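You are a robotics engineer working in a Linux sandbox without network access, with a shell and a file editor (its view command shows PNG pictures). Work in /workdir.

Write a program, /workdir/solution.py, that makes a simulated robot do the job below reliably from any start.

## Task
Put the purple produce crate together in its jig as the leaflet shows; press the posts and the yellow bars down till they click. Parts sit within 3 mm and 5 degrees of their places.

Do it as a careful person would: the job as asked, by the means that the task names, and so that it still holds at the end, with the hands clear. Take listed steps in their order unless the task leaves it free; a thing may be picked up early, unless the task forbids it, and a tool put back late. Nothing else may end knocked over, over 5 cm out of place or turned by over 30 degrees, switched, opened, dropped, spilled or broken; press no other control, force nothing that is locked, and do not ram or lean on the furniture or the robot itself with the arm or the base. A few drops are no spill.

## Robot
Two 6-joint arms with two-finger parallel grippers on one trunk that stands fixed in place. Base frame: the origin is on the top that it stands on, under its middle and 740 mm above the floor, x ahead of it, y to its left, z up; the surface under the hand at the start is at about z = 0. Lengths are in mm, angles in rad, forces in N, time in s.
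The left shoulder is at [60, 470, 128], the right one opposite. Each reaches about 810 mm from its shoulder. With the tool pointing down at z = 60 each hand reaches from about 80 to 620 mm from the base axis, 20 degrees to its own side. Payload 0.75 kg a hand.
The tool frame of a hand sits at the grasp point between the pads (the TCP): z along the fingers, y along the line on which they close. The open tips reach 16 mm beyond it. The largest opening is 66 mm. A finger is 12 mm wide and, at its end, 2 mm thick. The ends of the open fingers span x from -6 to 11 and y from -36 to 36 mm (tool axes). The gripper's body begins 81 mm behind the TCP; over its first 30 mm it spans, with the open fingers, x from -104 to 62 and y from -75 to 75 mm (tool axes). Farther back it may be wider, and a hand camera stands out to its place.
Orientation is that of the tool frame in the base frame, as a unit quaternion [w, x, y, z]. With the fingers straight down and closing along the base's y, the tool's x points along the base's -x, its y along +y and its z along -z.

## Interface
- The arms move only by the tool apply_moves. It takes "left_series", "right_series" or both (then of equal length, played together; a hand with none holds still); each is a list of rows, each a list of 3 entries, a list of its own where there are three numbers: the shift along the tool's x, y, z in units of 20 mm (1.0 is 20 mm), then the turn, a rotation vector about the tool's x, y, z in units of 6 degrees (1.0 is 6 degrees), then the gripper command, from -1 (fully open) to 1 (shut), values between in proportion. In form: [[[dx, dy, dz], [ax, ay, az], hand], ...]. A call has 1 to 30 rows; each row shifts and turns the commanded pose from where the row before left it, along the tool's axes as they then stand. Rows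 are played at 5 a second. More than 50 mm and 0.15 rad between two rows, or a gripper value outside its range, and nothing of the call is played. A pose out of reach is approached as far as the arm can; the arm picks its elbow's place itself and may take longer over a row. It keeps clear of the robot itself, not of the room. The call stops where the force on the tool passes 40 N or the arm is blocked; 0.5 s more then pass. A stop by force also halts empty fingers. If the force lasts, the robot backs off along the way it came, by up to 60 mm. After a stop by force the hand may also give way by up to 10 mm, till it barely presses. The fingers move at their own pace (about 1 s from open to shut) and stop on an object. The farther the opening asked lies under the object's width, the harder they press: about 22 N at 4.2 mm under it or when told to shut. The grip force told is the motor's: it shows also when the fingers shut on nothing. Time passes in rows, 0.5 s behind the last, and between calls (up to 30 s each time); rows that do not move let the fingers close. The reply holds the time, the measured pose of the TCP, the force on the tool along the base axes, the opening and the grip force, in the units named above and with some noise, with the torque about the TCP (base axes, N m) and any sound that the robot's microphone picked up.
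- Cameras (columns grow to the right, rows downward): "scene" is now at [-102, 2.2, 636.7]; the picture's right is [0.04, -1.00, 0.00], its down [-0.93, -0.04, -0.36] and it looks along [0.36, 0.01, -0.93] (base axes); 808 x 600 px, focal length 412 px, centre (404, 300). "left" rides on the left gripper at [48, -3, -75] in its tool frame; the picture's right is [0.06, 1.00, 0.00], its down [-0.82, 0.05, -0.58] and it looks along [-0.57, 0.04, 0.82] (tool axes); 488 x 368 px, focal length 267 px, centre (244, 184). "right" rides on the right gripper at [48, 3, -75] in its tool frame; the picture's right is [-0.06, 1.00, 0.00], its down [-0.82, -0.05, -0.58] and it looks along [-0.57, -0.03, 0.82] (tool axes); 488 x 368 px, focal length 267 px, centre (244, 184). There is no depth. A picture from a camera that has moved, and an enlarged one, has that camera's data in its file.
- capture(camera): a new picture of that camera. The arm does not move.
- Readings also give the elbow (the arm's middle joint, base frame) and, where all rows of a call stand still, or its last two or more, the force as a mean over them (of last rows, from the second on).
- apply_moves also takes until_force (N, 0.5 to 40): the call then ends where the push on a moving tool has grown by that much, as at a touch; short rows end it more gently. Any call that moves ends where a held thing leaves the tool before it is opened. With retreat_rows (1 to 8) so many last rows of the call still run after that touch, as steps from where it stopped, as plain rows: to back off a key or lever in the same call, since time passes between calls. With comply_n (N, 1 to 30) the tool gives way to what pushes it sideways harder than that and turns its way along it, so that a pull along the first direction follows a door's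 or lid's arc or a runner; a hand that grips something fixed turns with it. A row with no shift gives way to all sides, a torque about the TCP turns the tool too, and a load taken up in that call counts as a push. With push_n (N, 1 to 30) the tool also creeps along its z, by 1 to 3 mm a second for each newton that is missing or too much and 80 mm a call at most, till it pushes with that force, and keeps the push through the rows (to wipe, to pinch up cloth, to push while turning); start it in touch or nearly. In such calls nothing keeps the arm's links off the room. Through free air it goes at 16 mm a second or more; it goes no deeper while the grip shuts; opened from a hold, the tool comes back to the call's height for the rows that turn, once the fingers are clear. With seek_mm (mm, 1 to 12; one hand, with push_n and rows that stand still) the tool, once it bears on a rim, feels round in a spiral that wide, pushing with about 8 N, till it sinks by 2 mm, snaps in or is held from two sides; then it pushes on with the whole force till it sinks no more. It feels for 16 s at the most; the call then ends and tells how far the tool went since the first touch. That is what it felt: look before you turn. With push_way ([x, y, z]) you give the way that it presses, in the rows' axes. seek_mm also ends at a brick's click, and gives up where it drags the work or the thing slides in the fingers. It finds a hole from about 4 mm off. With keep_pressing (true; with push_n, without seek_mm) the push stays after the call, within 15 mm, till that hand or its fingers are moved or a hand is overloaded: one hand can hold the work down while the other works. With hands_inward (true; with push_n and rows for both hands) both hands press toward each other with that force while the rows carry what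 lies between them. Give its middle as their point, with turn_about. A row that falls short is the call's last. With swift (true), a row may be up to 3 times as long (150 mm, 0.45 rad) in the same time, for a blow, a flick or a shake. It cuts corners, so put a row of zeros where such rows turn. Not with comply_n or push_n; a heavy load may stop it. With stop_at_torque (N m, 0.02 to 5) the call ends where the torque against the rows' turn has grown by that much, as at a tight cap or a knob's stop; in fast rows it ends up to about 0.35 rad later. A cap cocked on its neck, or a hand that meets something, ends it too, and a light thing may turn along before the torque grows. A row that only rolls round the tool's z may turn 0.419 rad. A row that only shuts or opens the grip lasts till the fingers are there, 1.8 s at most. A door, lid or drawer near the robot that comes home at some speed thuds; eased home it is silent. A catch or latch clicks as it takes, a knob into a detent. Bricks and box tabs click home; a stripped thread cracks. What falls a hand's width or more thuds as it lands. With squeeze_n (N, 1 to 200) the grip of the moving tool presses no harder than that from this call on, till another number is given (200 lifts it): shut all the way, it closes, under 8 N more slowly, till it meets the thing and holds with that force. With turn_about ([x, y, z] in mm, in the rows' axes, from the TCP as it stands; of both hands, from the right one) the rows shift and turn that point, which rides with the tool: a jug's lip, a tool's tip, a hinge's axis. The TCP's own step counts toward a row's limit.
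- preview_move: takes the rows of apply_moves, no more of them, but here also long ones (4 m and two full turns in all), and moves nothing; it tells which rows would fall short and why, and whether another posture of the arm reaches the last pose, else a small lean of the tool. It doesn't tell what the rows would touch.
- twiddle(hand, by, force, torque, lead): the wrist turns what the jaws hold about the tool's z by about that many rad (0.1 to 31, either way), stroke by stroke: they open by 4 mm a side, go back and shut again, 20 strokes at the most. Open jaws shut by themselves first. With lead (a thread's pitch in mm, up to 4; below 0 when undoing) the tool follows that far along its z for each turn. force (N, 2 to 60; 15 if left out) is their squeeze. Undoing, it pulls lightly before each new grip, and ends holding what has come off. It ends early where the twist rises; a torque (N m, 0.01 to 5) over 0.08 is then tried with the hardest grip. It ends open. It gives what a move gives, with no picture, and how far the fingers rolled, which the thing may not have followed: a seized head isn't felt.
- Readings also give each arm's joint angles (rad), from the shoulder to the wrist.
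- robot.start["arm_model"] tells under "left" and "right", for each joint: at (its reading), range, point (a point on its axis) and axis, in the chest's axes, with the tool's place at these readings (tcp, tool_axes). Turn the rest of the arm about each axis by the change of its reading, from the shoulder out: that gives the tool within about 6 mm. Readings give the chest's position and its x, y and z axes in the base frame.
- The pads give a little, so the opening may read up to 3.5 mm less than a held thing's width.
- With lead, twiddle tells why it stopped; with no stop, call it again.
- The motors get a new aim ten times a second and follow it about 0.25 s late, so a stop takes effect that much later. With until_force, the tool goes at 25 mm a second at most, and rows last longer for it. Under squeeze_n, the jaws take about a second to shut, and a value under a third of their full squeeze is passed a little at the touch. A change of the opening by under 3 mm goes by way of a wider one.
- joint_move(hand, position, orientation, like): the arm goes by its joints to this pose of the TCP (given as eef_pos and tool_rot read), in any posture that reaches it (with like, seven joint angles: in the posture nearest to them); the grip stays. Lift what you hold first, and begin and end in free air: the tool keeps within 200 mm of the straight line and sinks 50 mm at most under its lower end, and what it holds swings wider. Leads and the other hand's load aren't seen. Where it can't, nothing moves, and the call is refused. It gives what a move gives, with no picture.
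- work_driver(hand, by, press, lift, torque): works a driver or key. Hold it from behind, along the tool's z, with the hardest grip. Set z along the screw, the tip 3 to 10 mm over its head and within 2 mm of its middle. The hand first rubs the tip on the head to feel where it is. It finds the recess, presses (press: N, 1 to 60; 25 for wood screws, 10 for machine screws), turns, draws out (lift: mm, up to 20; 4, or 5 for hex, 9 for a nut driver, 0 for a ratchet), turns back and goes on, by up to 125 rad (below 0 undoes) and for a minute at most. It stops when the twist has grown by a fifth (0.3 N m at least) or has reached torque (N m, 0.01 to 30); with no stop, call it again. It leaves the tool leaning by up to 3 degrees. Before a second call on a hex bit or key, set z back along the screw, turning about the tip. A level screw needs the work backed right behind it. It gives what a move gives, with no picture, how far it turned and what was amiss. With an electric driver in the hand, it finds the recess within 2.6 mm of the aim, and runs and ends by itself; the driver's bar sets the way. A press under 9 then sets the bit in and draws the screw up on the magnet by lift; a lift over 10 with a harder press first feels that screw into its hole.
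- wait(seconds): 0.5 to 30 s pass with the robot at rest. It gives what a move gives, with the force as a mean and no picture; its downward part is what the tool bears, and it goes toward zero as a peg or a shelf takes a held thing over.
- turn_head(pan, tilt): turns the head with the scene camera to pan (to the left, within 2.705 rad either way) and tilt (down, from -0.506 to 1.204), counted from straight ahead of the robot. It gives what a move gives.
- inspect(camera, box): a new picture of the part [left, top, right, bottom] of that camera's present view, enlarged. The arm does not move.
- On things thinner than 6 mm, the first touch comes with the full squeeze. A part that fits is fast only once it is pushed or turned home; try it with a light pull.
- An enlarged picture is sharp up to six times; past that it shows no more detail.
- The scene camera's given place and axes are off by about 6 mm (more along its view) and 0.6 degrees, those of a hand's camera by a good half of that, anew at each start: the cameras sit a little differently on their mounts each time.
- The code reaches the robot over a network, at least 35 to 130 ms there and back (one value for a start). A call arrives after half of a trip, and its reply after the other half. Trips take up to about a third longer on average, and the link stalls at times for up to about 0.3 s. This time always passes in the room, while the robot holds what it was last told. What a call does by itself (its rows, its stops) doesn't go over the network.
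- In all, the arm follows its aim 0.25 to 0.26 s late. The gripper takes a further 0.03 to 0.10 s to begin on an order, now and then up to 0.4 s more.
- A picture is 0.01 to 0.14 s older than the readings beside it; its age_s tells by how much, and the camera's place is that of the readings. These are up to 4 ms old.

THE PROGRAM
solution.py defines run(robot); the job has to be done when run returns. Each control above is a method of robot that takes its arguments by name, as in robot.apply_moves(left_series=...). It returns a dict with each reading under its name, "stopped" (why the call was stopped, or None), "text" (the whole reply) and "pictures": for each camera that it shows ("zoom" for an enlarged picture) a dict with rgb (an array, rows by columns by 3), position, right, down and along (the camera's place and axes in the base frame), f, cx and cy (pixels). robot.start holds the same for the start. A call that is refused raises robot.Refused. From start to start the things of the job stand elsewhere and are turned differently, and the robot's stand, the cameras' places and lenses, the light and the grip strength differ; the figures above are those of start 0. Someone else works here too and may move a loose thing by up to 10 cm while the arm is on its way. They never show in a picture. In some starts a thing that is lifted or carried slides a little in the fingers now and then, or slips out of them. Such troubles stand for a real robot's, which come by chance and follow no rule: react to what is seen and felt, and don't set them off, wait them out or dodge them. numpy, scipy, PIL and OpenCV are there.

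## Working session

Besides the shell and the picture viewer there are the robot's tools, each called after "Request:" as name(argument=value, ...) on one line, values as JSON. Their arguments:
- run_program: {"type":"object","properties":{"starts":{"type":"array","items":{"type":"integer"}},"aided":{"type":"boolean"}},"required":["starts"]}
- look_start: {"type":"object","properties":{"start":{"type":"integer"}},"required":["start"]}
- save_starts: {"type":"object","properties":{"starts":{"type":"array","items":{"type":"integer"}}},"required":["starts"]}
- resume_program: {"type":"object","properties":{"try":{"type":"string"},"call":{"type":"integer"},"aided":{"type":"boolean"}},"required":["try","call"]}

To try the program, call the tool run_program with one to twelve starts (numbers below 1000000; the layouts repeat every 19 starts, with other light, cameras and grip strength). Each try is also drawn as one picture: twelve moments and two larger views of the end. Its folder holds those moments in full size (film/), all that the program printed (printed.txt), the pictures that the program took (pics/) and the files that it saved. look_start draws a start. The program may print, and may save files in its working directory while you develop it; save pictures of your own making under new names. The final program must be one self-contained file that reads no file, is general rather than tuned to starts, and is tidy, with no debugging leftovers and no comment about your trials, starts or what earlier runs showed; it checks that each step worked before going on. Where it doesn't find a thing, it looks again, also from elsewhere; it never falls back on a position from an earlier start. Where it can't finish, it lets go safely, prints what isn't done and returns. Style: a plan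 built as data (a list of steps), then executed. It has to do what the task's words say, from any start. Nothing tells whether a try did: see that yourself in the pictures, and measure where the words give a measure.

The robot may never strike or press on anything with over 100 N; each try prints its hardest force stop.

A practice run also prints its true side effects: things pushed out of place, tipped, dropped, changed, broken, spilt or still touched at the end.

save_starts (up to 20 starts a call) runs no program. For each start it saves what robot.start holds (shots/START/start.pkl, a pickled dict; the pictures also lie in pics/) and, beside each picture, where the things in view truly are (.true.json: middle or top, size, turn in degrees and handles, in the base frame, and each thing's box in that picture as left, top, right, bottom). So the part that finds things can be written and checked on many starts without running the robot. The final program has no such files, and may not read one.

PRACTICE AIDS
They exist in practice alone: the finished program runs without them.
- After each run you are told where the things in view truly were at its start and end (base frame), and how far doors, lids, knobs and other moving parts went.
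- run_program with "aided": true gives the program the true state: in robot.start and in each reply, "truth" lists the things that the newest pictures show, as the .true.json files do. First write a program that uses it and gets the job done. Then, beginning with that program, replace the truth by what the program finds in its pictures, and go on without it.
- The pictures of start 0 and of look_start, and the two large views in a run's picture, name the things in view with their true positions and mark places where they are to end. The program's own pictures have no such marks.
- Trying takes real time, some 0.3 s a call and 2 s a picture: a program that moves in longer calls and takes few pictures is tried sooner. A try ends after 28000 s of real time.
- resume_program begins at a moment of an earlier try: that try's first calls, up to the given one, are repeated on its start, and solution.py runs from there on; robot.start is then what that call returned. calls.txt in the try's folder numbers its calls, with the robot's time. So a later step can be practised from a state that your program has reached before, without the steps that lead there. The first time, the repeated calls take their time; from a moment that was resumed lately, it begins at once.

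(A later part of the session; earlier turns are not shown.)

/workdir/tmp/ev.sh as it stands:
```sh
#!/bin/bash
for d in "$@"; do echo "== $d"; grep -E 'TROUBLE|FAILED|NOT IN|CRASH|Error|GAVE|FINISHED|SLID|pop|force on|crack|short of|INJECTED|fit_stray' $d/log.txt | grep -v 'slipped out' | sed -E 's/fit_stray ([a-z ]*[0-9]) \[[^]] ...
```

Request:
run_program(starts=[0,1,4,11,16,18])

```text
start 0: the program ran to its end; ended at 972 s after 501 calls; force stops 1, the hardest at 40 N; side effects: none; picture: runs/022_start0/film.png
truly, at the start (base frame, mm): long crate wall middle [215.0, 388.0, 55.0], turned 13.0 degrees; long crate wall middle [224.0, 345.0, 55.0], turned 13.0 degrees; short crate wall middle [234.0, 302.0, 55.0], turned 13.0 degrees; short crate wall middle [243.0, 259.0, 55.0], turned 13.0 degrees; corner post middle [258.0, -189.0, 67.0], turned -76.0 degrees; corner post middle [319.0, -175.0, 67.0], turned -76.0 degrees; corner post middle [273.0, -250.0, 67.0], turned -76.0 degrees; corner post middle [333.0, -235.0, 67.0], turned -76.0 degrees; stacking bar middle [22.0, -153.0, 10.0], turned -15.0 degrees; stacking bar middle [122.0, -308.0, 10.0], turned 13.0 degrees; leaflet middle [507.0, 56.0, 133.0], turned -86.0 degrees; wall stand middle [229.0, 326.0, 15.0], turned -77.0 degrees; post block middle [296.0, -212.0, 10.0], turned -76.0 degrees; crate floor middle [199.0, 0.0, 14.0], turned -90.0 degrees
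truly, at the end (base frame, mm): long crate wall middle [123.0, 1.0, 71.0], turned -90.0 degrees; long crate wall middle [274.0, 0.0, 71.0], turned -90.0 degrees; short crate wall middle [200.0, -31.0, 28.0], turned 116.0 degrees; short crate wall middle [198.0, 115.0, 71.0], turned 0.0 degrees; corner post middle [123.0, 115.0, 71.0], turned 179.0 degrees; corner post middle [273.0, 115.0, 71.0], turned 89.0 degrees; corner post middle [123.0, -115.0, 71.0], turned -91.0 degrees; corner post middle [273.0, -115.0, 71.0], turned -90.0 degrees; stacking bar middle [22.0, -153.0, 10.0], turned -15.0 degrees; stacking bar middle [122.0, -308.0, 10.0], turned 13.0 degrees; wall stand middle [233.0, 343.0, 15.0], turned -77.0 degrees; post block middle [296.0, -212.0, 10.0], turned -76.0 degrees
the near long wall long wall 2 slipped out of the left hand
the left short wall stopped in row 8 (left hand): the force on the tool passed its limit at 40 N (the readings are from after the stop); the commanded pose is now the measured one
the right short wall short wall 2 slipped out of the left hand
the right short wall short wall 2 slipped out of the right hand
the right short wall the right fingers missed short wall 2
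the right short wall the right fingers missed short wall 2
the right short wall the right fingers missed short wall 2

start 1: the program ran to its end; ended at 910 s after 477 calls; force stops 0; side effects: none; picture: runs/022_start1/film.png
truly, at the start (base frame, mm): long crate wall middle [153.0, 340.0, 55.0], turned 21.0 degrees; long crate wall middle [169.0, 299.0, 55.0], turned 21.0 degrees; short crate wall middle [186.0, 258.0, 55.0], turned 21.0 degrees; short crate wall middle [202.0, 217.0, 55.0], turned 21.0 degrees; corner post middle [177.0, -289.0, 67.0], turned -64.0 degrees; corner post middle [232.0, -262.0, 67.0], turned -64.0 degrees; corner post middle [204.0, -345.0, 67.0], turned -64.0 degrees; corner post middle [259.0, -318.0, 67.0], turned -64.0 degrees; stacking bar middle [41.0, -240.0, 10.0], turned -7.0 degrees; stacking bar middle [109.0, -314.0, 10.0], turned -7.0 degrees; leaflet middle [468.0, -96.0, 133.0], turned -81.0 degrees; crate floor middle [199.0, 0.0, 14.0], turned -90.0 degrees; post block middle [218.0, -304.0, 10.0], turned -64.0 degrees; wall stand middle [176.0, 281.0, 15.0], turned -69.0 degrees
truly, at the end (base frame, mm): long crate wall middle [237.0, 16.0, 28.0], turned -40.0 degrees; long crate wall middle [123.0, -1.0, 71.0], turned 90.0 degrees; short crate wall middle [193.0, 263.0, 55.0], turned 22.0 degrees; short crate wall middle [210.0, 221.0, 55.0], turned 22.0 degrees; corner post middle [123.0, -116.0, 71.0], turned -91.0 degrees; corner post middle [273.0, -116.0, 71.0], turned -90.0 degrees; corner post middle [123.0, 114.0, 71.0], turned -1.0 degrees; corner post middle [273.0, 114.0, 71.0], turned 90.0 degrees; stacking bar middle [41.0, -240.0, 10.0], turned -7.0 degrees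; stacking bar middle [109.0, -314.0, 10.0], turned -7.0 degrees; post block middle [218.0, -304.0, 10.0], turned -64.0 degrees; wall stand middle [184.0, 286.0, 15.0], turned -68.0 degrees; leaflet middle [468.0, -96.0, 133.0], turned -81.0 degrees
the near left post post 2 is not where it was
the near left post post 2 is not where it was
the near left post post 2 slipped out of the left hand
the left short wall short wall 1 is not where it was
the left short wall short wall 1 does not go in
the left short wall short wall 1 does not go in
the left short wall short wall 1 slipped out of the left hand
the left short wall short wall 1 slipped out of the left hand

start 4: the program ran to its end; ended at 1004 s after 568 calls; force stops 0; side effects: none; picture: runs/022_start4/film.png
truly, at the start (base frame, mm): long crate wall middle [260.0, 370.0, 55.0], turned 2.0 degrees; long crate wall middle [262.0, 326.0, 55.0], turned 2.0 degrees; short crate wall middle [264.0, 282.0, 55.0], turned 2.0 degrees; short crate wall middle [266.0, 238.0, 55.0], turned 2.0 degrees; corner post middle [177.0, -264.0, 67.0], turned -87.0 degrees; corner post middle [239.0, -261.0, 67.0], turned -87.0 degrees; corner post middle [180.0, -326.0, 67.0], turned -87.0 degrees; corner post middle [242.0, -323.0, 67.0], turned -87.0 degrees; stacking bar middle [47.0, -280.0, 10.0], turned 2.0 degrees; stacking bar middle [115.0, -257.0, 10.0], turned 8.0 degrees; leaflet middle [497.0, 18.0, 133.0], turned -87.0 degrees; crate floor middle [199.0, 0.0, 14.0], turned -90.0 degrees; post block middle [209.0, -293.0, 10.0], turned -87.0 degrees; wall stand middle [263.0, 307.0, 15.0], turned -88.0 degrees
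truly, at the end (base frame, mm): long crate wall middle [125.0, 0.0, 71.0], turned -90.0 degrees; long crate wall middle [275.0, -1.0, 71.0], turned -90.0 degrees; short crate wall middle [200.0, -115.0, 71.0], turned 180.0 degrees; short crate wall middle [201.0, 114.0, 71.0], turned 0.0 degrees; corner post middle [275.0, 114.0, 71.0], turned 0.0 degrees; corner post middle [275.0, -115.0, 71.0], turned -180.0 degrees; corner post middle [125.0, 115.0, 71.0], turned 89.0 degrees; corner post middle [125.0, -115.0, 71.0], turned -91.0 degrees; stacking bar middle [200.0, 115.0, 129.0], turned -90.0 degrees; stacking bar middle [200.0, -115.0, 129.0], turned -90.0 degrees; wall stand middle [263.0, 308.0, 15.0], turned -88.0 degrees; post block middle [209.0, -293.0, 10.0], turned -87.0 degrees
the near left post post 1 slipped out of the left hand
the far long wall long wall 1 slipped out of the left hand

start 11: the program ran to its end; ended at 993 s after 555 calls; force stops 0; side effects: none; picture: runs/022_start11/film.png
truly, at the start (base frame, mm): long crate wall middle [231.0, 382.0, 55.0], turned 29.0 degrees; long crate wall middle [253.0, 343.0, 55.0], turned 29.0 degrees; short crate wall middle [274.0, 305.0, 55.0], turned 29.0 degrees; short crate wall middle [295.0, 266.0, 55.0], turned 29.0 degrees; corner post middle [211.0, -297.0, 67.0], turned -63.0 degrees; corner post middle [266.0, -269.0, 67.0], turned -63.0 degrees; corner post middle [239.0, -352.0, 67.0], turned -63.0 degrees; corner post middle [294.0, -324.0, 67.0], turned -63.0 degrees; stacking bar middle [14.0, -216.0, 10.0], turned -23.0 degrees; stacking bar middle [128.0, -320.0, 10.0], turned -12.0 degrees; leaflet middle [454.0, -66.0, 133.0], turned -95.0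 degrees; post block middle [252.0, -310.0, 10.0], turned -63.0 degrees; crate floor middle [199.0, 0.0, 14.0], turned -90.0 degrees; wall stand middle [262.0, 326.0, 15.0], turned -61.0 degrees
truly, at the end (base frame, mm): long crate wall middle [125.0, -2.0, 71.0], turned 90.0 degrees; long crate wall middle [275.0, -1.0, 71.0], turned -90.0 degrees; short crate wall middle [199.0, -116.0, 71.0], turned 0.0 degrees; short crate wall middle [198.0, 114.0, 71.0], turned 0.0 degrees; corner post middle [125.0, -116.0, 71.0], turned -90.0 degrees; corner post middle [275.0, -115.0, 71.0], turned -90.0 degrees; corner post middle [124.0, 114.0, 71.0], turned -1.0 degrees; corner post middle [274.0, 115.0, 71.0], turned 89.0 degrees; stacking bar middle [199.0, 114.0, 129.0], turned -90.0 degrees; stacking bar middle [200.0, -116.0, 129.0], turned -90.0 degrees; wall stand middle [261.0, 328.0, 15.0], turned -61.0 degrees; post block middle [249.0, -312.0, 10.0], turned -65.0 degrees; leaflet middle [454.0, -66.0, 133.0], turned -95.0 degrees
the far left post post 2 slipped out of the right hand
the right short wall short wall 2 slipped out of the left hand

start 16: the program ran to its end; ended at 1049 s after 566 calls; force stops 0; side effects: none; picture: runs/022_start16/film.png
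truly, at the start (base frame, mm): long crate wall middle [242.0, 354.0, 55.0], turned 15.0 degrees; long crate wall middle [253.0, 312.0, 55.0], turned 15.0 degrees; short crate wall middle [265.0, 269.0, 55.0], turned 15.0 degrees; short crate wall middle [276.0, 227.0, 55.0], turned 15.0 degrees; corner post middle [264.0, -175.0, 67.0], turned -91.0 degrees; corner post middle [326.0, -176.0, 67.0], turned -91.0 degrees; corner post middle [263.0, -237.0, 67.0], turned -91.0 degrees; corner post middle [325.0, -238.0, 67.0], turned -91.0 degrees; stacking bar middle [2.0, -250.0, 10.0], turned 7.0 degrees; stacking bar middle [114.0, -324.0, 10.0], turned 26.0 degrees; leaflet middle [483.0, -129.0, 133.0], turned -84.0 degrees; post block middle [295.0, -207.0, 10.0], turned -91.0 degrees; crate floor middle [199.0, 0.0, 14.0], turned -90.0 degrees; wall stand middle [258.0, 293.0, 15.0], turned -75.0 degrees
truly, at the end (base frame, mm): long crate wall middle [123.0, -2.0, 71.0], turned -90.0 degrees; long crate wall middle [274.0, -2.0, 71.0], turned -90.0 degrees; short crate wall middle [199.0, -116.0, 71.0], turned 0.0 degrees; short crate wall middle [199.0, 114.0, 71.0], turned 0.0 degrees; corner post middle [124.0, 114.0, 71.0], turned 0.0 degrees; corner post middle [274.0, -116.0, 71.0], turned -180.0 degrees; corner post middle [274.0, 114.0, 71.0], turned 89.0 degrees; corner post middle [124.0, -116.0, 71.0], turned -91.0 degrees; stacking bar middle [199.0, 114.0, 129.0], turned -90.0 degrees; stacking bar middle [199.0, -116.0, 129.0], turned -90.0 degrees; wall stand middle [258.0, 293.0, 15.0], turned -75.0 degrees; post block middle [295.0, -207.0, 10.0], turned -91.0 degrees; leaflet middle [483.0, -129.0, 133.0], turned -84.0 degrees
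the near left post post 2 slipped out of the left hand
the near left post post 2 slipped out of the right hand
the right short wall short wall 2 slipped out of the right hand

start 18: the program ran to its end; ended at 926 s after 508 calls; force stops 0; side effects: none; picture: runs/022_start18/film.png
truly, at the start (base frame, mm): long crate wall middle [240.0, 314.0, 55.0], turned -35.0 degrees; long crate wall middle [215.0, 278.0, 55.0], turned -35.0 degrees; short crate wall middle [189.0, 243.0, 55.0], turned -35.0 degrees; short crate wall middle [164.0, 207.0, 55.0], turned -35.0 degrees; corner post middle [188.0, -276.0, 67.0], turned -91.0 degrees; corner post middle [250.0, -277.0, 67.0], turned -91.0 degrees; corner post middle [187.0, -338.0, 67.0], turned -91.0 degrees; corner post middle [249.0, -339.0, 67.0], turned -91.0 degrees; stacking bar middle [57.0, -285.0, 10.0], turned 4.0 degrees; stacking bar middle [130.0, -322.0, 10.0], turned -4.0 degrees; leaflet middle [509.0, -26.0, 133.0], turned -85.0 degrees; crate floor middle [199.0, -50.0, 14.0], turned -90.0 degrees; post block middle [219.0, -308.0, 10.0], turned -91.0 degrees; wall stand middle [204.0, 263.0, 15.0], turned -125.0 degrees
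truly, at the end (base frame, mm): long crate wall middle [123.0, -51.0, 71.0], turned -90.0 degrees; long crate wall middle [273.0, -51.0, 71.0], turned -90.0 degrees; short crate wall middle [198.0, -166.0, 71.0], turned 0.0 degrees; short crate wall middle [198.0, 64.0, 71.0], turned 0.0 degrees; corner post middle [123.0, 64.0, 71.0], turned -1.0 degrees; corner post middle [273.0, 65.0, 71.0], turned 90.0 degrees; corner post middle [123.0, -166.0, 71.0], turned -90.0 degrees; corner post middle [273.0, -165.0, 71.0], turned -90.0 degrees; stacking bar middle [198.0, 64.0, 129.0], turned -90.0 degrees; stacking bar middle [198.0, -166.0, 129.0], turned -90.0 degrees; post block middle [218.0, -308.0, 10.0], turned -91.0 degrees; wall stand middle [204.0, 266.0, 15.0], turned -125.0 degrees; crate floor middle [198.0, -51.0, 14.0], turned -90.0 degrees
the right short wall short wall 2 slipped out of the left hand
```

```bash
cd /workdir; tmp/ev.sh runs/022*
```

```text
== runs/022_start0
[75 132s] SLID post 2 0.54 0.83 [-0.68 -0.01 -6.18 -0.09 0.6 0.01]
[107 193s] SLID post 3 0.54 0.8 [0.3 1.6 0.18 1.49 0.01 0.06]
[245 428s] INJECTED long wall 1 12 18
[262 455s] INJECTED long wall 2 5 9
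[276 471s] stray long wall 2 0.82 [209.73 385.65 55.47 7.47 1.16 12.92]
[290 511s] SLID long wall 2 0.76 0.83 [ 0.26 -1.05 -1.74 -1.48 0.01 -0.31]
[318 546s] NOT IN STOCK short wall 1 0.0
[326 555s] stray short wall 1 0.5 [ 239.41 269.99 43.07 -160.91 -21.17 1.02]
[331 601s] said stops so far: 1, the hardest at 40 N | stopped in row 8 (left hand): the force on the tool passed its limit at 40 N (the readings are 
[331 601s] TROUBLE the left short wall stopped in row 8 (left hand): the force on the tool passed its limit at 40 N (the readings are from after the s
[346 616s] stray short wall 1 0.62 [246.71 270.87 54.56 9.17 1.24 13.43]
[360 647s] SLID short wall 1 0.59 0.74 [ 0.49 -3.39 -0.25 -2.95 -0.54 0.2 ]
[387 683s] NOT IN STOCK short wall 2 0.0
[395 690s] stray short wall 2 0.7 [235.2 315.41 53.02 6.96 1.06 13.58]
[407 742s] INJECTED short wall 2 2 10
[420 759s] stray short wall 2 0.77 [197.44 -52.65 27.3 -53.25 -85.83 89.58]
[444 814s] stray short wall 2 0.8 [196.94 -32.86 27.54 -53.1 -85.84 89.72]
[456 855s] TROUBLE the right short wall the right fingers missed short wall 2
[475 904s] TROUBLE the right short wall the right fingers missed short wall 2
[494 953s] TROUBLE the right short wall the right fingers missed short wall 2
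[501 972s] GAVE UP
== runs/022_start1
[54 97s] SLID post 3 0.5 0.62 [-0.43 -0.17 -5.31 -0.19 0.48 0.07]
[118 228s] TROUBLE the near left post post 2 is not where it was
[125 242s] TROUBLE the near left post post 2 is not where it was
[144 280s] INJECTED post 2 3 9
[159 300s] stray post 2 0.67 [142.16 165.74 14.3 60.5 76.29 64.08]
[181 371s] SLID post 2 0.46 0.63 [ 0.46 0.18 4.71 0.14 0.4 -0.1 ]
[222 445s] SLID post 2 0.51 0.69 [-4.18 -0.34 -0.75 -0.3 2.75 0.2 ]
[307 599s] SLID long wall 2 0.42 0.73 [ 6.56 0.08 -1.02 0.06 -0.05 -0.15]
[334 635s] NOT IN STOCK short wall 1 0.0
[347 663s] SLID long wall 1 0.41 0.66 [-7.23 -1.32 1.04 -1.14 -0.88 0.12]
[378 701s] stray short wall 1 0.5 [261.45 -33.86 83.58 121.8 123.8 1.2 ]
[384 742s] TROUBLE the left short wall short wall 1 is not where it was
[398 756s] stray short wall 1 0.58 [261.62 -25.27 72.72 -1.96 -4.15 -89.24]
[416 792s] SLID short wall 1 0.48 0.56 [ 5.21 -0.04 -0.2 -0.03 0.59 -0.08]
[421 799s] SLID short wall 1 0.55 0.64 [-0.98 1.55 0.24 0.95 0.14 -0.23]
[424 807s] TROUBLE the left short wall short wall 1 does not go in
[434 819s] SLID short wall 1 0.21 0.54 [-22.17 0.28 -4.07 -0.03 15.85 -0.3 ]
[445 834s] TROUBLE the left short wall short wall 1 does not go in
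[450 844s] INJECTED short wall 1 0 5
[463 862s] stray short wall 1 0.54 [192.53 66.69 28. 31.57 105.42 110.32]
[477 910s] GAVE UP
== runs/022_start11
[45 85s] INJECTED post 2 5 11
[57 96s] stray post 2 0.32 [ 288.66 -319.66 52.59 53.35 169.55 -1.35]
[60 96s] stray post 2 0.22 [ 30.77 -626.15 69.67 39.92 -167.01 25.53]
[63 96s] stray post 2 0.71 [ 291.47 -325.98 67.41 0.54 0.33 27.14]
[220 388s] INJECTED post 4 8 9
[224 389s] SLID post 4 0.39 0.57 [-5.09 -0.25 8. 0.15 7.52 0.02]
[305 524s] INJECTED long wall 2 10 18
[362 627s] INJECTED short wall 2 6 9
[376 642s] stray short wall 2 0.58 [270.75 301.3 54.81 4.11 0.94 28.94]
[502 901s] INJECTED bar 1 0 3
[509 912s] SLID bar 1 0.63 0.73 [-0.73 0.03 -5.24 -0.58 1.13 -0.13]
[555 993s] FINISHED
== runs/022_start16
[79 143s] SLID post 3 0.52 0.77 [-0.76 -0.09 -3.79 -0.09 0.53 0.13]
[127 238s] INJECTED post 2 6 19
[140 253s] stray post 2 0.66 [177.41 155.48 25.74 7.11 138.14 103.54]
[162 321s] stray post 2 0.61 [185.64 80.37 36.74 73.11 66.64 -72.1 ]
[176 374s] SLID post 2 0.44 0.67 [ 0.79 -0.06 1.57 0.06 -4.47 -0.14]
[432 814s] INJECTED short wall 2 0 6
[444 827s] stray short wall 2 0.69 [ 202.18 -132.55 71.15 0.05 1.05 179.64]
[458 860s] SLID short wall 2 0.48 0.83 [ 0.12 0.41 -9.21 0.65 -0.91 -0.71]
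[496 929s] SLID bar 1 0.28 0.75 [ 0.44 0.06 -7.31 0.6 -0.2 -0.07]
[566 1049s] FINISHED
== runs/022_start18
[116 206s] INJECTED post 4 1 5
[204 357s] INJECTED post 1 0 8
[347 609s] INJECTED short wall 2 5 9
[362 625s] stray short wall 2 0.65 [185.79 242.67 54.49 -2.74 -8.81 144.33]
[508 926s] FINISHED
== runs/022_start4
[128 234s] INJECTED post 1 6 19
[141 249s] stray post 1 0.33 [ 130.83 39.05 65.54 -103.77 -135.84 -10.21]
[144 249s] stray post 1 0.16 [ 172.49 21.1 22.69 -80.91 79.65 -118.6 ]
[147 249s] stray post 1 0.22 [128.86 4.04 94.83 -0.03 -0.74 -90.83]
[152 264s] stray post 1 0.41 [ 130.21 31.03 72.75 -97.54 -151.28 -0.08]
[155 264s] stray post 1 0.18 [167.09 24.29 20.48 61.41 67.12 20.03]
[158 264s] stray post 1 0.13 [127.97 10.29 92.33 0.96 -0.63 -97.02]
[164 284s] stray post 1 0.32 [ 128.07 37.46 72.79 -169.02 -34.73 2.62]
[167 284s] stray post 1 0.16 [177.66 21.04 13.42 63.65 64.88 17.47]
[170 284s] stray post 1 0.16 [128.4 3.94 94.46 -0.57 -0.52 -89.86]
[176 304s] stray post 1 0.11 [ 89.6 389.86 47.1 -59.45 -120.67 36.9 ]
[179 304s] stray post 1 0.14 [138.63 4.63 92.72 0.56 -1.44 -84.92]
[185 324s] stray post 1 0.11 [ 87.17 -394.18 52.18 85.95 87.56 10.4 ]
[188 324s] stray post 1 0.23 [117.34 9.82 73.76 0.34 -0. -93.02]
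[194 341s] stray post 1 0.56 [129.43 30.72 90.5 -0.04 -0.08 23.27]
[211 374s] SLID post 1 0.55 0.74 [-0.13 0.08 -3.76 -0.11 -0.43 0.77]
[294 526s] INJECTED long wall 1 0 16
[306 537s] stray long wall 1 0.65 [277.43 320.04 54.85 3.47 0.27 1.59]
[492 876s] INJECTED bar 1 1 3
[499 887s] SLID bar 1 0.48 0.69 [-0.04 0.22 -5.68 0.98 0.31 0.28]
[568 1004s] FINISHED
```

```bash
cd /workdir; grep -E 'stock|find_holder|STEP' runs/022_start0/log.txt | tail -14 | head -11 | cut -c1-260;  grep -E 'stock|find_holder|STEP [4-6]' runs/022_start1/log.txt | tail -12 | head -9| cut -c1-260; awk -F'[][ ]' '$2>=112 && $2<=140' runs/022_start1/log.txt | grep -E 'aim_at|rested|best_way|set down' | cut -c1-200; cat tmp/pv.py; ls runs/022_start1/show | grep bad
```

```text
[315 546s] stock {'short wall 1': 0.09, 'short wall 2': 0.14}
[316 546s] find_holder stand [0.49, 0.17, 0.49, 0.24, 0.49, 0.27, 0.49, 0.22] {'short wall 1': 0.54, 'short wall 2': 0.45} [223.43 331.4   -0.     0.     0.    12.78]
[317 546s] find_holder stand [0.36, 0.26, 0.34, 0.24, 0.17, 0.2, 0.35, 0.24] {'short wall 1': 0.32, 'short wall 2': 0.39} [ 471.05   56.39    0.     -0.     -0.   -111.34]
[318 546s] find_holder stand [0.13, 0.13, 0.12, 0.09, 0.14, 0.11, 0.1, 0.15] {'short wall 1': 0.15, 'short wall 2': 0.15} [ 174.63  -45.55   -0.      0.      0.   -112.4 ]
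[337 613s] #### STEP 6 the left short wall
[382 683s] #### STEP 7 the right short wall
[384 683s] stock {'short wall 2': 0.29}
[385 683s] find_holder stand [0.47, 0.33, 0.47, 0.32, 0.46, 0.22, 0.49, 0.22] {'short wall 2': 0.49} [224.86 337.01  -0.     0.     0.    13.68]
[386 683s] find_holder stand [0.23, 0.3, 0.2, 0.26, 0.17, 0.22, 0.36, 0.39] {'short wall 2': 0.39} [ 465.35   57.65   -0.      0.      0.   -112.8 ]
[387 683s] find_holder stand [0.21, 0.19, 0.26, 0.21, 0.14, 0.23, 0.21, 0.16] {'short wall 2': 0.26} [235.61  40.06   0.01   0.     0.    90.65]
[412 757s] #### STEP 7 the right short wall
[288 561s] #### STEP 4 the far long wall
[290 561s] stock {'short wall 1': 0.45, 'short wall 2': 0.35, 'long wall 1': 0.45, 'long wall 2': 0.35}
[291 561s] find_holder stand [0.42, 0.23, 0.42, 0.2, 0.54, 0.21, 0.41, 0.16] {'short wall 1': 0.56, 'short wall 2': 0.71, 'long wall 1': 0.46, 'long wall 2': 0.44} [165.26 284.73  -0.02   0.     0.01  22.52]
[330 635s] #### STEP 5 the near long wall
[332 635s] stock {'short wall 1': 0.56, 'short wall 2': 0.76, 'long wall 1': 0.58}
[333 635s] find_holder stand [0.43, 0.17, 0.42, 0.16, 0.41, 0.14, 0.42, 0.16] {'short wall 1': 0.55, 'short wall 2': 0.26, 'long wall 1': 0.49} [166.66 282.42   0.     0.     0.    22.33]
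[334 635s] find_holder stand [0.18, 0.18, 0.28, 0.27, 0.27, 0.27, 0.19, 0.22] {'short wall 1': 0.32, 'short wall 2': 0.23, 'long wall 1': 0.3} [276.93  22.85  -0.    -0.    -0.    90.96]
[370 698s] #### STEP 6 the left short wall
[389 753s] #### STEP 6 the left short wall
[115 221s] rested post 2 {'post 2': 0.73} [-0.06 -0.86 -0.    0.    0.01 -1.03]
[115 221s] best_way post 2 left 0.29 [  0.   0.  60.   0. -15.   0.] 24
[118 228s] aim_at post 2 {'post 2': 0.43} tool [-0.44  0.51  0.26  0.01 -0.07 -0.  ] part [-0.15 -0.14  0.05  0.41 -0.14  0.03]
[122 236s] rested post 2 {'post 2': 0.72} [ 0.03  0.01 -0.    0.   -0.01 -0.05]
[122 236s] best_way post 2 left 0.29 [  0.   0.  60.   0. -15.   0.] 24
[125 242s] aim_at post 2 {'post 2': 0.39} tool [-0.25  0.49  0.28  0.   -0.05  0.  ] part [-0.09 -0.14  0.07  0.38 -0.05  0.03]
[129 249s] rested post 2 {'post 2': 0.72} [ 0.01  0.01 -0.    0.   -0.01 -0.01]
[129 249s] best_way post 2 left 0.29 [  0.   0.  60.   0. -15.   0.] 24
[132 255s] aim_at post 2 {'post 2': 0.45} tool [-0.49  0.58  0.34 -0.   -0.08 -0.  ] part [-0.17 -0.16  0.07  0.43 -0.16  0.01]
[135 260s] aim_at post 2 {'post 2': 0.58} tool [-1.14 -0.27  0.88 -0.08 -0.12  0.04] part [-0.41  0.09  0.19 -0.36 -0.15  0.07]
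"""pv.py run cols width first last : pictures of these calls"""
import sys; sys.path[:0]=['/workdir/src']
from dev import *
r=Replay(sys.argv[1]); w=int(sys.argv[3]); ims=[]
for a in sys.argv[4:]:
    lo,hi=(a.split('-')*2)[:2]
    for c in range(int(lo),int(hi)+1):
        if c in r.log:
            for cam,p in r.reply(c)['pictures'].items():
                im=cv2.resize(bright(p['rgb'],0.65),(w,w*3//4),interpolation=cv2.INTER_AREA); cv2.putText(im,f'{c} {cam}',(4,14),0,0.5,(255,0,255),1,cv2.LINE_AA); ims.append(im)
tile(ims,int(sys.argv[2]),'/workdir/tmp/a.png')
0118_bad0.jpg
0125_bad0.jpg
0384_bad0.jpg
```

```bash
cd /workdir; wc -l src/*.py; cat build.sh; cat src/a_geom.py src/b_shapes.py
```

```text
    92 src/a_geom.py
   219 src/b_shapes.py
   384 src/c_fit.py
   337 src/d_arm.py
    70 src/dev.py
   327 src/e_eyes.py
   215 src/f_grasps.py
   211 src/g_skills.py
   173 src/h_fit.py
    70 src/harness.py
  2098 total
#!/bin/bash
cd /workdir; cat src/[a-z]_*.py src/harness.py > lib.py
if [ -n "$1" ]; then cat lib.py "$@" > solution.py; fi
"""Puts the produce crate together: four posts, four walls, two stacking bars.

Lengths are in mm and poses are 4 x 4 matrices.  The arms are soft and their
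readings are off by degrees, so every part is measured in the pictures by
fitting its edges, and the hand is steered until the part is over its place.
"""
from collections import namedtuple
from functools import cache, lru_cache

import cv2
import numpy as np
from scipy.spatial.transform import Rotation

DEG = np.pi / 180


# ---------------------------------------------------------------- poses

def rot(vector):
    return cv2.Rodrigues(np.asarray(vector, float))[0]


def rotvec(matrix):
    return Rotation.from_matrix(matrix[:3, :3]).as_rotvec()


def pose(position=(0, 0, 0), axes=None):
    out = np.eye(4)
    out[:3, 3] = position
    if axes is not None:
        out[:3, :3] = axes
    return out


def shift(x=0.0, y=0.0, z=0.0):
    return pose((x, y, z))


def turn(x=0.0, y=0.0, z=0.0):
    return pose(axes=rot((x, y, z)))


def inv(a):
    return pose(-a[:3, :3].T @ a[:3, 3], a[:3, :3].T)


def carry(a, points):
    return np.asarray(points, float) @ a[:3, :3].T + a[:3, 3]


def nudge(a, step):
    """The pose after a shift and a turn along its own axes."""
    return a @ pose(step[:3], rot(step[3:]))


def moves(steps):
    """Poses for many rows of shift and turn."""
    out = np.tile(np.eye(4), (len(steps), 1, 1))
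    out[:, :3, :3] = Rotation.from_rotvec(steps[:, 3:]).as_matrix()
    out[:, :3, 3] = steps[:, :3]
    return out


def offset(a, b):
    """The shift and turn, along a's axes, that lead from a to b."""
    d = inv(a) @ b
    return np.r_[d[:3, 3], rotvec(d)]


def yaw_of(a):
    return np.arctan2(a[1, 0] - a[0, 1], a[0, 0] + a[1, 1])


def lean_of(a):
    return np.arccos(np.clip(a[2, 2], -1, 1))


def level(a, z):
    return shift(a[0, 3], a[1, 3], z) @ turn(z=yaw_of(a))


def lattice(xs, ys, zs):
    return np.array([(x, y, z) for x in xs for y in ys for z in zs], float)


def wrap(angle, period=2 * np.pi):
    return (angle + period / 2) % period - period / 2


np.set_printoptions(precision=2, suppress=True, linewidth=170)  # DEV
def six(a): return np.r_[a[:3, 3], rotvec(a) / DEG]  # DEV


# ---------------------------------------------------------------- shapes of the parts

NONE = (0.0, 0.0, 0.0)
X, Y, Z = np.eye(3)

FLOOR_TOP = 24.0
SOCKET_X, SOCKET_Y, SOCKET_DEPTH = 75.0, 115.0, 14.0
POST_SHOULDER, POST_HEIGHT = 108.0, 122.0
WALL_HEIGHT = 94.0
BAR_THICKNESS = 12.0


def edge(start, end, dark=NONE, facing=NONE, also=NONE, bulge=NONE):
    """A straight edge.  `dark` points to its darker side, if that is known.  It
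    counts only for an eye on the side `facing` (and `also`).  A rounded edge is
    given by its axis and by `bulge`, its radius pointing outward."""
    return start, end, dark, facing, also, bulge


def outline(start, end, one, other, radius=0.0):
    """The edge between two faces with these normals, when only one of them is seen."""
    one, other = np.array(one, float), np.array(other, float)
    inset, bulge = radius * (one + other), radius * (one + other) / np.sqrt(2)
    return [edge(start - inset, end - inset, NONE, s * one, -s * other, bulge) for s in (1, -1)]


def box_outline(low, high, radius=0.0):
    middle, half, edges = (np.array(low) + high) / 2, (np.array(high) - low) / 2, []
    for way, one, other in ((X, Y, Z), (Y, Z, X), (Z, X, Y)):
        for a, b in ((1, 1), (1, -1), (-1, 1), (-1, -1)):
            centre, run = middle + half * (a * one + b * other), way * (half - radius)
            edges += outline(centre - run, centre + run, a * one, b * other, radius)
    return edges


def sides(x, y, half_x, half_y, z):
    """The sides of a level rectangle: from, to and the way inward."""
    corners = np.array([(x + a * half_x, y + b * half_y, z) for a, b in ((1, 1), (-1, 1), (-1, -1), (1, -1))], float)
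    return [(corners[i - 1], corners[i], np.cross(Z, np.sign(corners[i] - corners[i - 1]))) for i in range(4)]


class Shape:
    """Edges to look for, and boxes that hide what lies behind them."""

    def __init__(self, edges=(), boxes=(), halo=1.0):
        self.edges = np.array(edges, float).reshape(-1, 6, 3)
        self.boxes = np.array(boxes, float).reshape(-1, 2, 3)
        self.halo = halo

    def corners(self):
        return lattice(*zip(self.boxes[:, 0].min(0), self.boxes[:, 1].max(0)))

    def middle(self):
        return self.corners().mean(0)

    def facets(self):
        """The faces of the box round it all, in small pieces: their middles (from the box's own) and their normals times their areas."""
        size, points, normals = np.ptp(self.corners(), axis=0), [], []
        counts = np.clip(np.round(size / 8), 1, 12).astype(int)
        steps = [(np.arange(n) + 0.5) * length / n - length / 2 for n, length in zip(counts, size)]
        for axis in range(3):
            for sign in (1, -1):
                face = lattice(*steps[:axis], [sign * size[axis] / 2], *steps[axis + 1:])
                points += list(face)
                normals += [sign * np.eye(3)[axis] * size.min() / size[axis] / len(face)] * len(face)
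        return np.float32(points), np.float32(normals)

    def skin(self, pitch):
        """Points all over the boxes."""
        points = []
        for low, high in self.boxes:
            grid = lattice(*[np.linspace(a, b, int((b - a) / pitch) + 2) for a, b in zip(low, high)])
            points.append(grid[np.any((grid == low) | (grid == high), 1)])
        return np.vstack(points)

    def distance(self, points):
        """How near the nearest of the points comes, up to 30; below zero if it is inside."""
        points = points[np.all((points > self.boxes[:, 0].min(0) - 30) & (points < self.boxes[:, 1].max(0) + 30), 1)]
        beyond = np.maximum(self.boxes[:, 0] - points[:, None], points[:, None] - self.boxes[:, 1])
        return (np.linalg.norm(np.maximum(beyond, 0), axis=2) + np.minimum(beyond.max(2), 0)).min(initial=30)

    def edge_points(self, eye, pitch):
        """Points along the edges, with each edge's direction and darker side."""
        edges = self.edges[np.all(np.einsum("nkj,nj->nk", self.edges[:, 3:5], eye - self.edges[:, 0]) >= 0, 1)]
        run = edges[:, 1] - edges[:, 0]
        length = np.linalg.norm(run, axis=1)
        out = np.cross(run, eye - edges[:, 0])
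        out *= (np.sign(np.sum(out * edges[:, 5], 1)) * np.linalg.norm(edges[:, 5], axis=1)
                / (np.linalg.norm(out, axis=1) + 1e-9))[:, None]
        counts = np.maximum(np.round(length / pitch).astype(int), 1)
        index = np.repeat(np.arange(len(counts)), counts)
        share = (np.arange(len(index)) - np.repeat(np.cumsum(counts) - counts, counts) + 1) / (counts[index] + 1)
        return (edges[:, 0] + out)[index] + run[index] * share[:, None], (run / length[:, None])[index], edges[index, 2]


def floor_shape():
    """Origin in the middle of the top face, the long side along y."""
    edges = [edge(a, b, inward, inward) for a, b, inward in sides(0, 0, 95, 135, 0)]
    for x in (SOCKET_X, -SOCKET_X):
        for y in (SOCKET_Y, -SOCKET_Y):
            edges += [edge(a, b, inward) for a, b, inward in sides(x, y, 12.5, 12.5, 0)]
    for x in (-40, 0, 40):
        for y in np.linspace(-80, 80, 7):
            for a, b, inward in sides(x, y, 12, 3, 0)[1::2] + sides(x, y, 14.8, 1, 0)[::2]:
                edges += [edge(a, b, inward, inward), edge(a, b, NONE, -inward)]
    return Shape(edges, [((-95, -135, -20), (95, 135, 0))])


def post_shape():
    """Origin under the foot.  Four ribs leave a groove in each face; a pin stands on top."""
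    top, flare, groove, mouth = POST_SHOULDER, 103.0, 2.4, 4.4
    edges = [edge((0, 0, top + 1), (0, 0, top + 10), bulge=(s * 3.2, s * 3.2, 0)) for s in (1, -1)]
    boxes = [((-12, -12, 0), (12, 12, 14)), ((-6, -6, 0), (6, 6, top)), ((-4.5, -4.5, top), (4.5, 4.5, 121))]
    for quarter in range(4):
        axes = np.round(rot((0, 0, quarter * np.pi / 2)))
        face = [edge((12, 12, 15), (12, 12, top)), edge((12, -2, 14), (12, 2, 14), Z, X)]
        face += outline(np.array((12, -10.5, 0)), np.array((12, 10.5, 0)), X, -Z, 1.0)
        face += outline(np.array((12, 12, 1.5)), np.array((12, 12, 13)), X, Y, 1.0)
        for s in (1, -1):
            face += [edge((12, s * groove, 15), (12, s * groove, flare), -s * Y, X),
                     edge((12, s * groove, flare), (12, s * mouth, top), -s * Y, X),
                     edge((12, s * mouth, top), (12, s * 12, top)), edge((12, s * mouth, top), (6, s * mouth, top), NONE, Z)]
        edges += list(np.array(face, float) @ axes.T)
        for box in (((groove, groove, 0), (12, 12, flare)), ((mouth, mouth, flare), (12, 12, top))):
            boxes.append(np.sort(np.array(box) @ axes.T, 0))
    return Shape(edges, boxes)


def wall_shape(half, columns):
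    """Origin under the middle of the lower edge, the length along x.  A rail runs along the top."""
    plate, rail = ((-half, -2, 0), (half, 2, WALL_HEIGHT)), ((10 - half, -5, 76), (half - 10, 5, WALL_HEIGHT))
    edges = [e for e in box_outline(*plate) if min(e[0][2], e[1][2]) < WALL_HEIGHT or abs(e[1][0] - e[0][0]) < 1]
    edges += [e for e in box_outline(*rail, 1.0) if e[0][2] > 90 or abs(e[1][2] - e[0][2]) > 1]
    for s in (1, -1):
        for end in (1, -1):
            edges += outline(np.array((end * (half - 9), 2 * s, WALL_HEIGHT)), np.array((end * half, 2 * s, WALL_HEIGHT)), Z, s * Y)
        for x in np.linspace(17 - half, half - 17, columns):
            for z in (24.0, 53.0):
                for way, run, far in ((X, 7.5 * Z, 2.75), (-X, 7.5 * Z, 2.75), (Z, 0.7 * X, 10.35), (-Z, 0.7 * X, 10.35)):
                    centre = np.array((x, 2 * s, z)) + way * far
                    edges += [edge(centre - run, centre + run, NONE, s * Y - 0.25 * way, way),
                              edge(centre - run, centre + run, NONE, s * Y + 0.25 * way, -way - 0.4 * s * Y)]
    return Shape(edges, [plate, rail])


def bar_shape():
    """Origin under the middle, the length along x, a hole near each end and a rib on top."""
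    plate, rib = ((-89, -14, 0), (89, 14, BAR_THICKNESS)), ((-45, -7, BAR_THICKNESS), (45, 7, 20))
    edges = box_outline(*plate) + [edge(a, b, NONE, -inward - 0.25 * Z, Z) for a, b, inward in sides(0, 0, 89, 14, BAR_THICKNESS)]
    edges += [e for e in box_outline(*rib, 1.0) if min(e[0][2], e[1][2]) > 18]
    for x in (SOCKET_X, -SOCKET_X):
        rim = [(x + 5.95 * np.cos(a), 5.95 * np.sin(a), BAR_THICKNESS) for a in np.arange(17) * np.pi / 8]
        edges += [edge(a, b, NONE, Z) for a, b in zip(rim, rim[1:])]
    return Shape(edges, [plate, rib])


def fingers_shape(opening):
    """The fingers in the tool's frame, which has the middle of the fingertips at z = 16."""
    half, edges, boxes = opening / 2, [], []
    for s in (1, -1):
        edges += [edge((4.85, s * half, 16), (-4.85, s * half, 16), s * Y),
                  edge((-4.85, s * half, 16), (-18.5, s * (half + 3.85), -20), s * Y),
                  edge((4.85, s * (half + 2.46), 16), (11.33, s * (half + 12.33), -12), -s * Y)]
        for low, high, wide, thick in ((6, 16, 7, 6), (-6, 6, 10, 10), (-18, -6, 14, 14), (-28, -18, 17, 17), (-40, -28, 19, 22), (-81, -40, 26, 32)):
            boxes.append(np.sort([(-wide, s * half, low), (wide, s * (half + thick), high)], 0))
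    return Shape(edges, boxes, halo=1.5)


def hand_shape(opening):
    """The fingers with the gripper's body and its camera."""
    body = [((-110, -30, -150), (0, 30, -81)), ((-32, -78, -125), (28, 78, -81)), ((-40, -40, -250), (40, 40, -125)),
            ((53, -16, -100), (66, 16, -68)), ((25, -16, -125), (66, 16, -84))]
    return Shape(boxes=[*body, *fingers_shape(opening).boxes], halo=1.5)


@cache
def hand_skin(opening):
    return hand_shape(opening).skin(9)


FLOOR = floor_shape()
SHAPES = {"post": post_shape(), "long wall": wall_shape(108.5, 10), "short wall": wall_shape(68.5, 6), "bar": bar_shape()}
BLOCK = Shape(boxes=[((-50, -50, 0), (50, 50, 20))])
STAND = Shape(boxes=[((-60, -86, 0), (60, 86, 30))])
GROUND = Shape(boxes=[((-95, -135, -24), (95, 135, 0)), ((-101, -141, -24), (101, 141, -8)), ((-109, -149, -24), (109, 149, -20)),
                      ((-900, -900, -200), (900, 900, -24))])  # the crate's floor, its jig and the table
FOREARM = Shape(boxes=[((-45, -45, -50), (45, 45, 340))])


# The kit: each part's kind, the holder that it comes in, and its place there.
KIT = {f"post {i + 1}": ("post", "block", shift(x, y, 6))
       for i, (x, y) in enumerate(((31, 31), (-31, 31), (-31, -31), (31, -31)))}
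KIT.update({name: (name[:-2], "stand", shift(0, y, 8))
            for name, y in (("short wall 1", -66), ("short wall 2", -22), ("long wall 1", 22), ("long wall 2", 66))})
KIT.update({"bar 1": ("bar", None, None), "bar 2": ("bar", None, None)})


def kind_of(name):
    return KIT[name][0]


def shape_of(name):
    return {"floor": FLOOR, "block": BLOCK, "stand": STAND}.get(name) or SHAPES[kind_of(name)]


def colour_of(name):
    return {"post": "black", "floo": "black", "bar ": "yellow", "long": "purple", "shor": "purple"}.get(name[:4])


CLEAR = 146.0  # nothing on the table is this high, the leaflet aside
CARRY = {"post": 180, "long wall": 170, "short wall": 170, "bar": 185}  # height of a carried part's underside


def lifted(name, part):
    """A part's pose at carrying height, levelled if it is nearly upright."""
    if lean_of(part) < 12 * DEG:
        return level(part, CARRY[kind_of(name)])
    return shift(z=CARRY[kind_of(name)] - carry(part, shape_of(name).corners())[:, 2].min()) @ part
```

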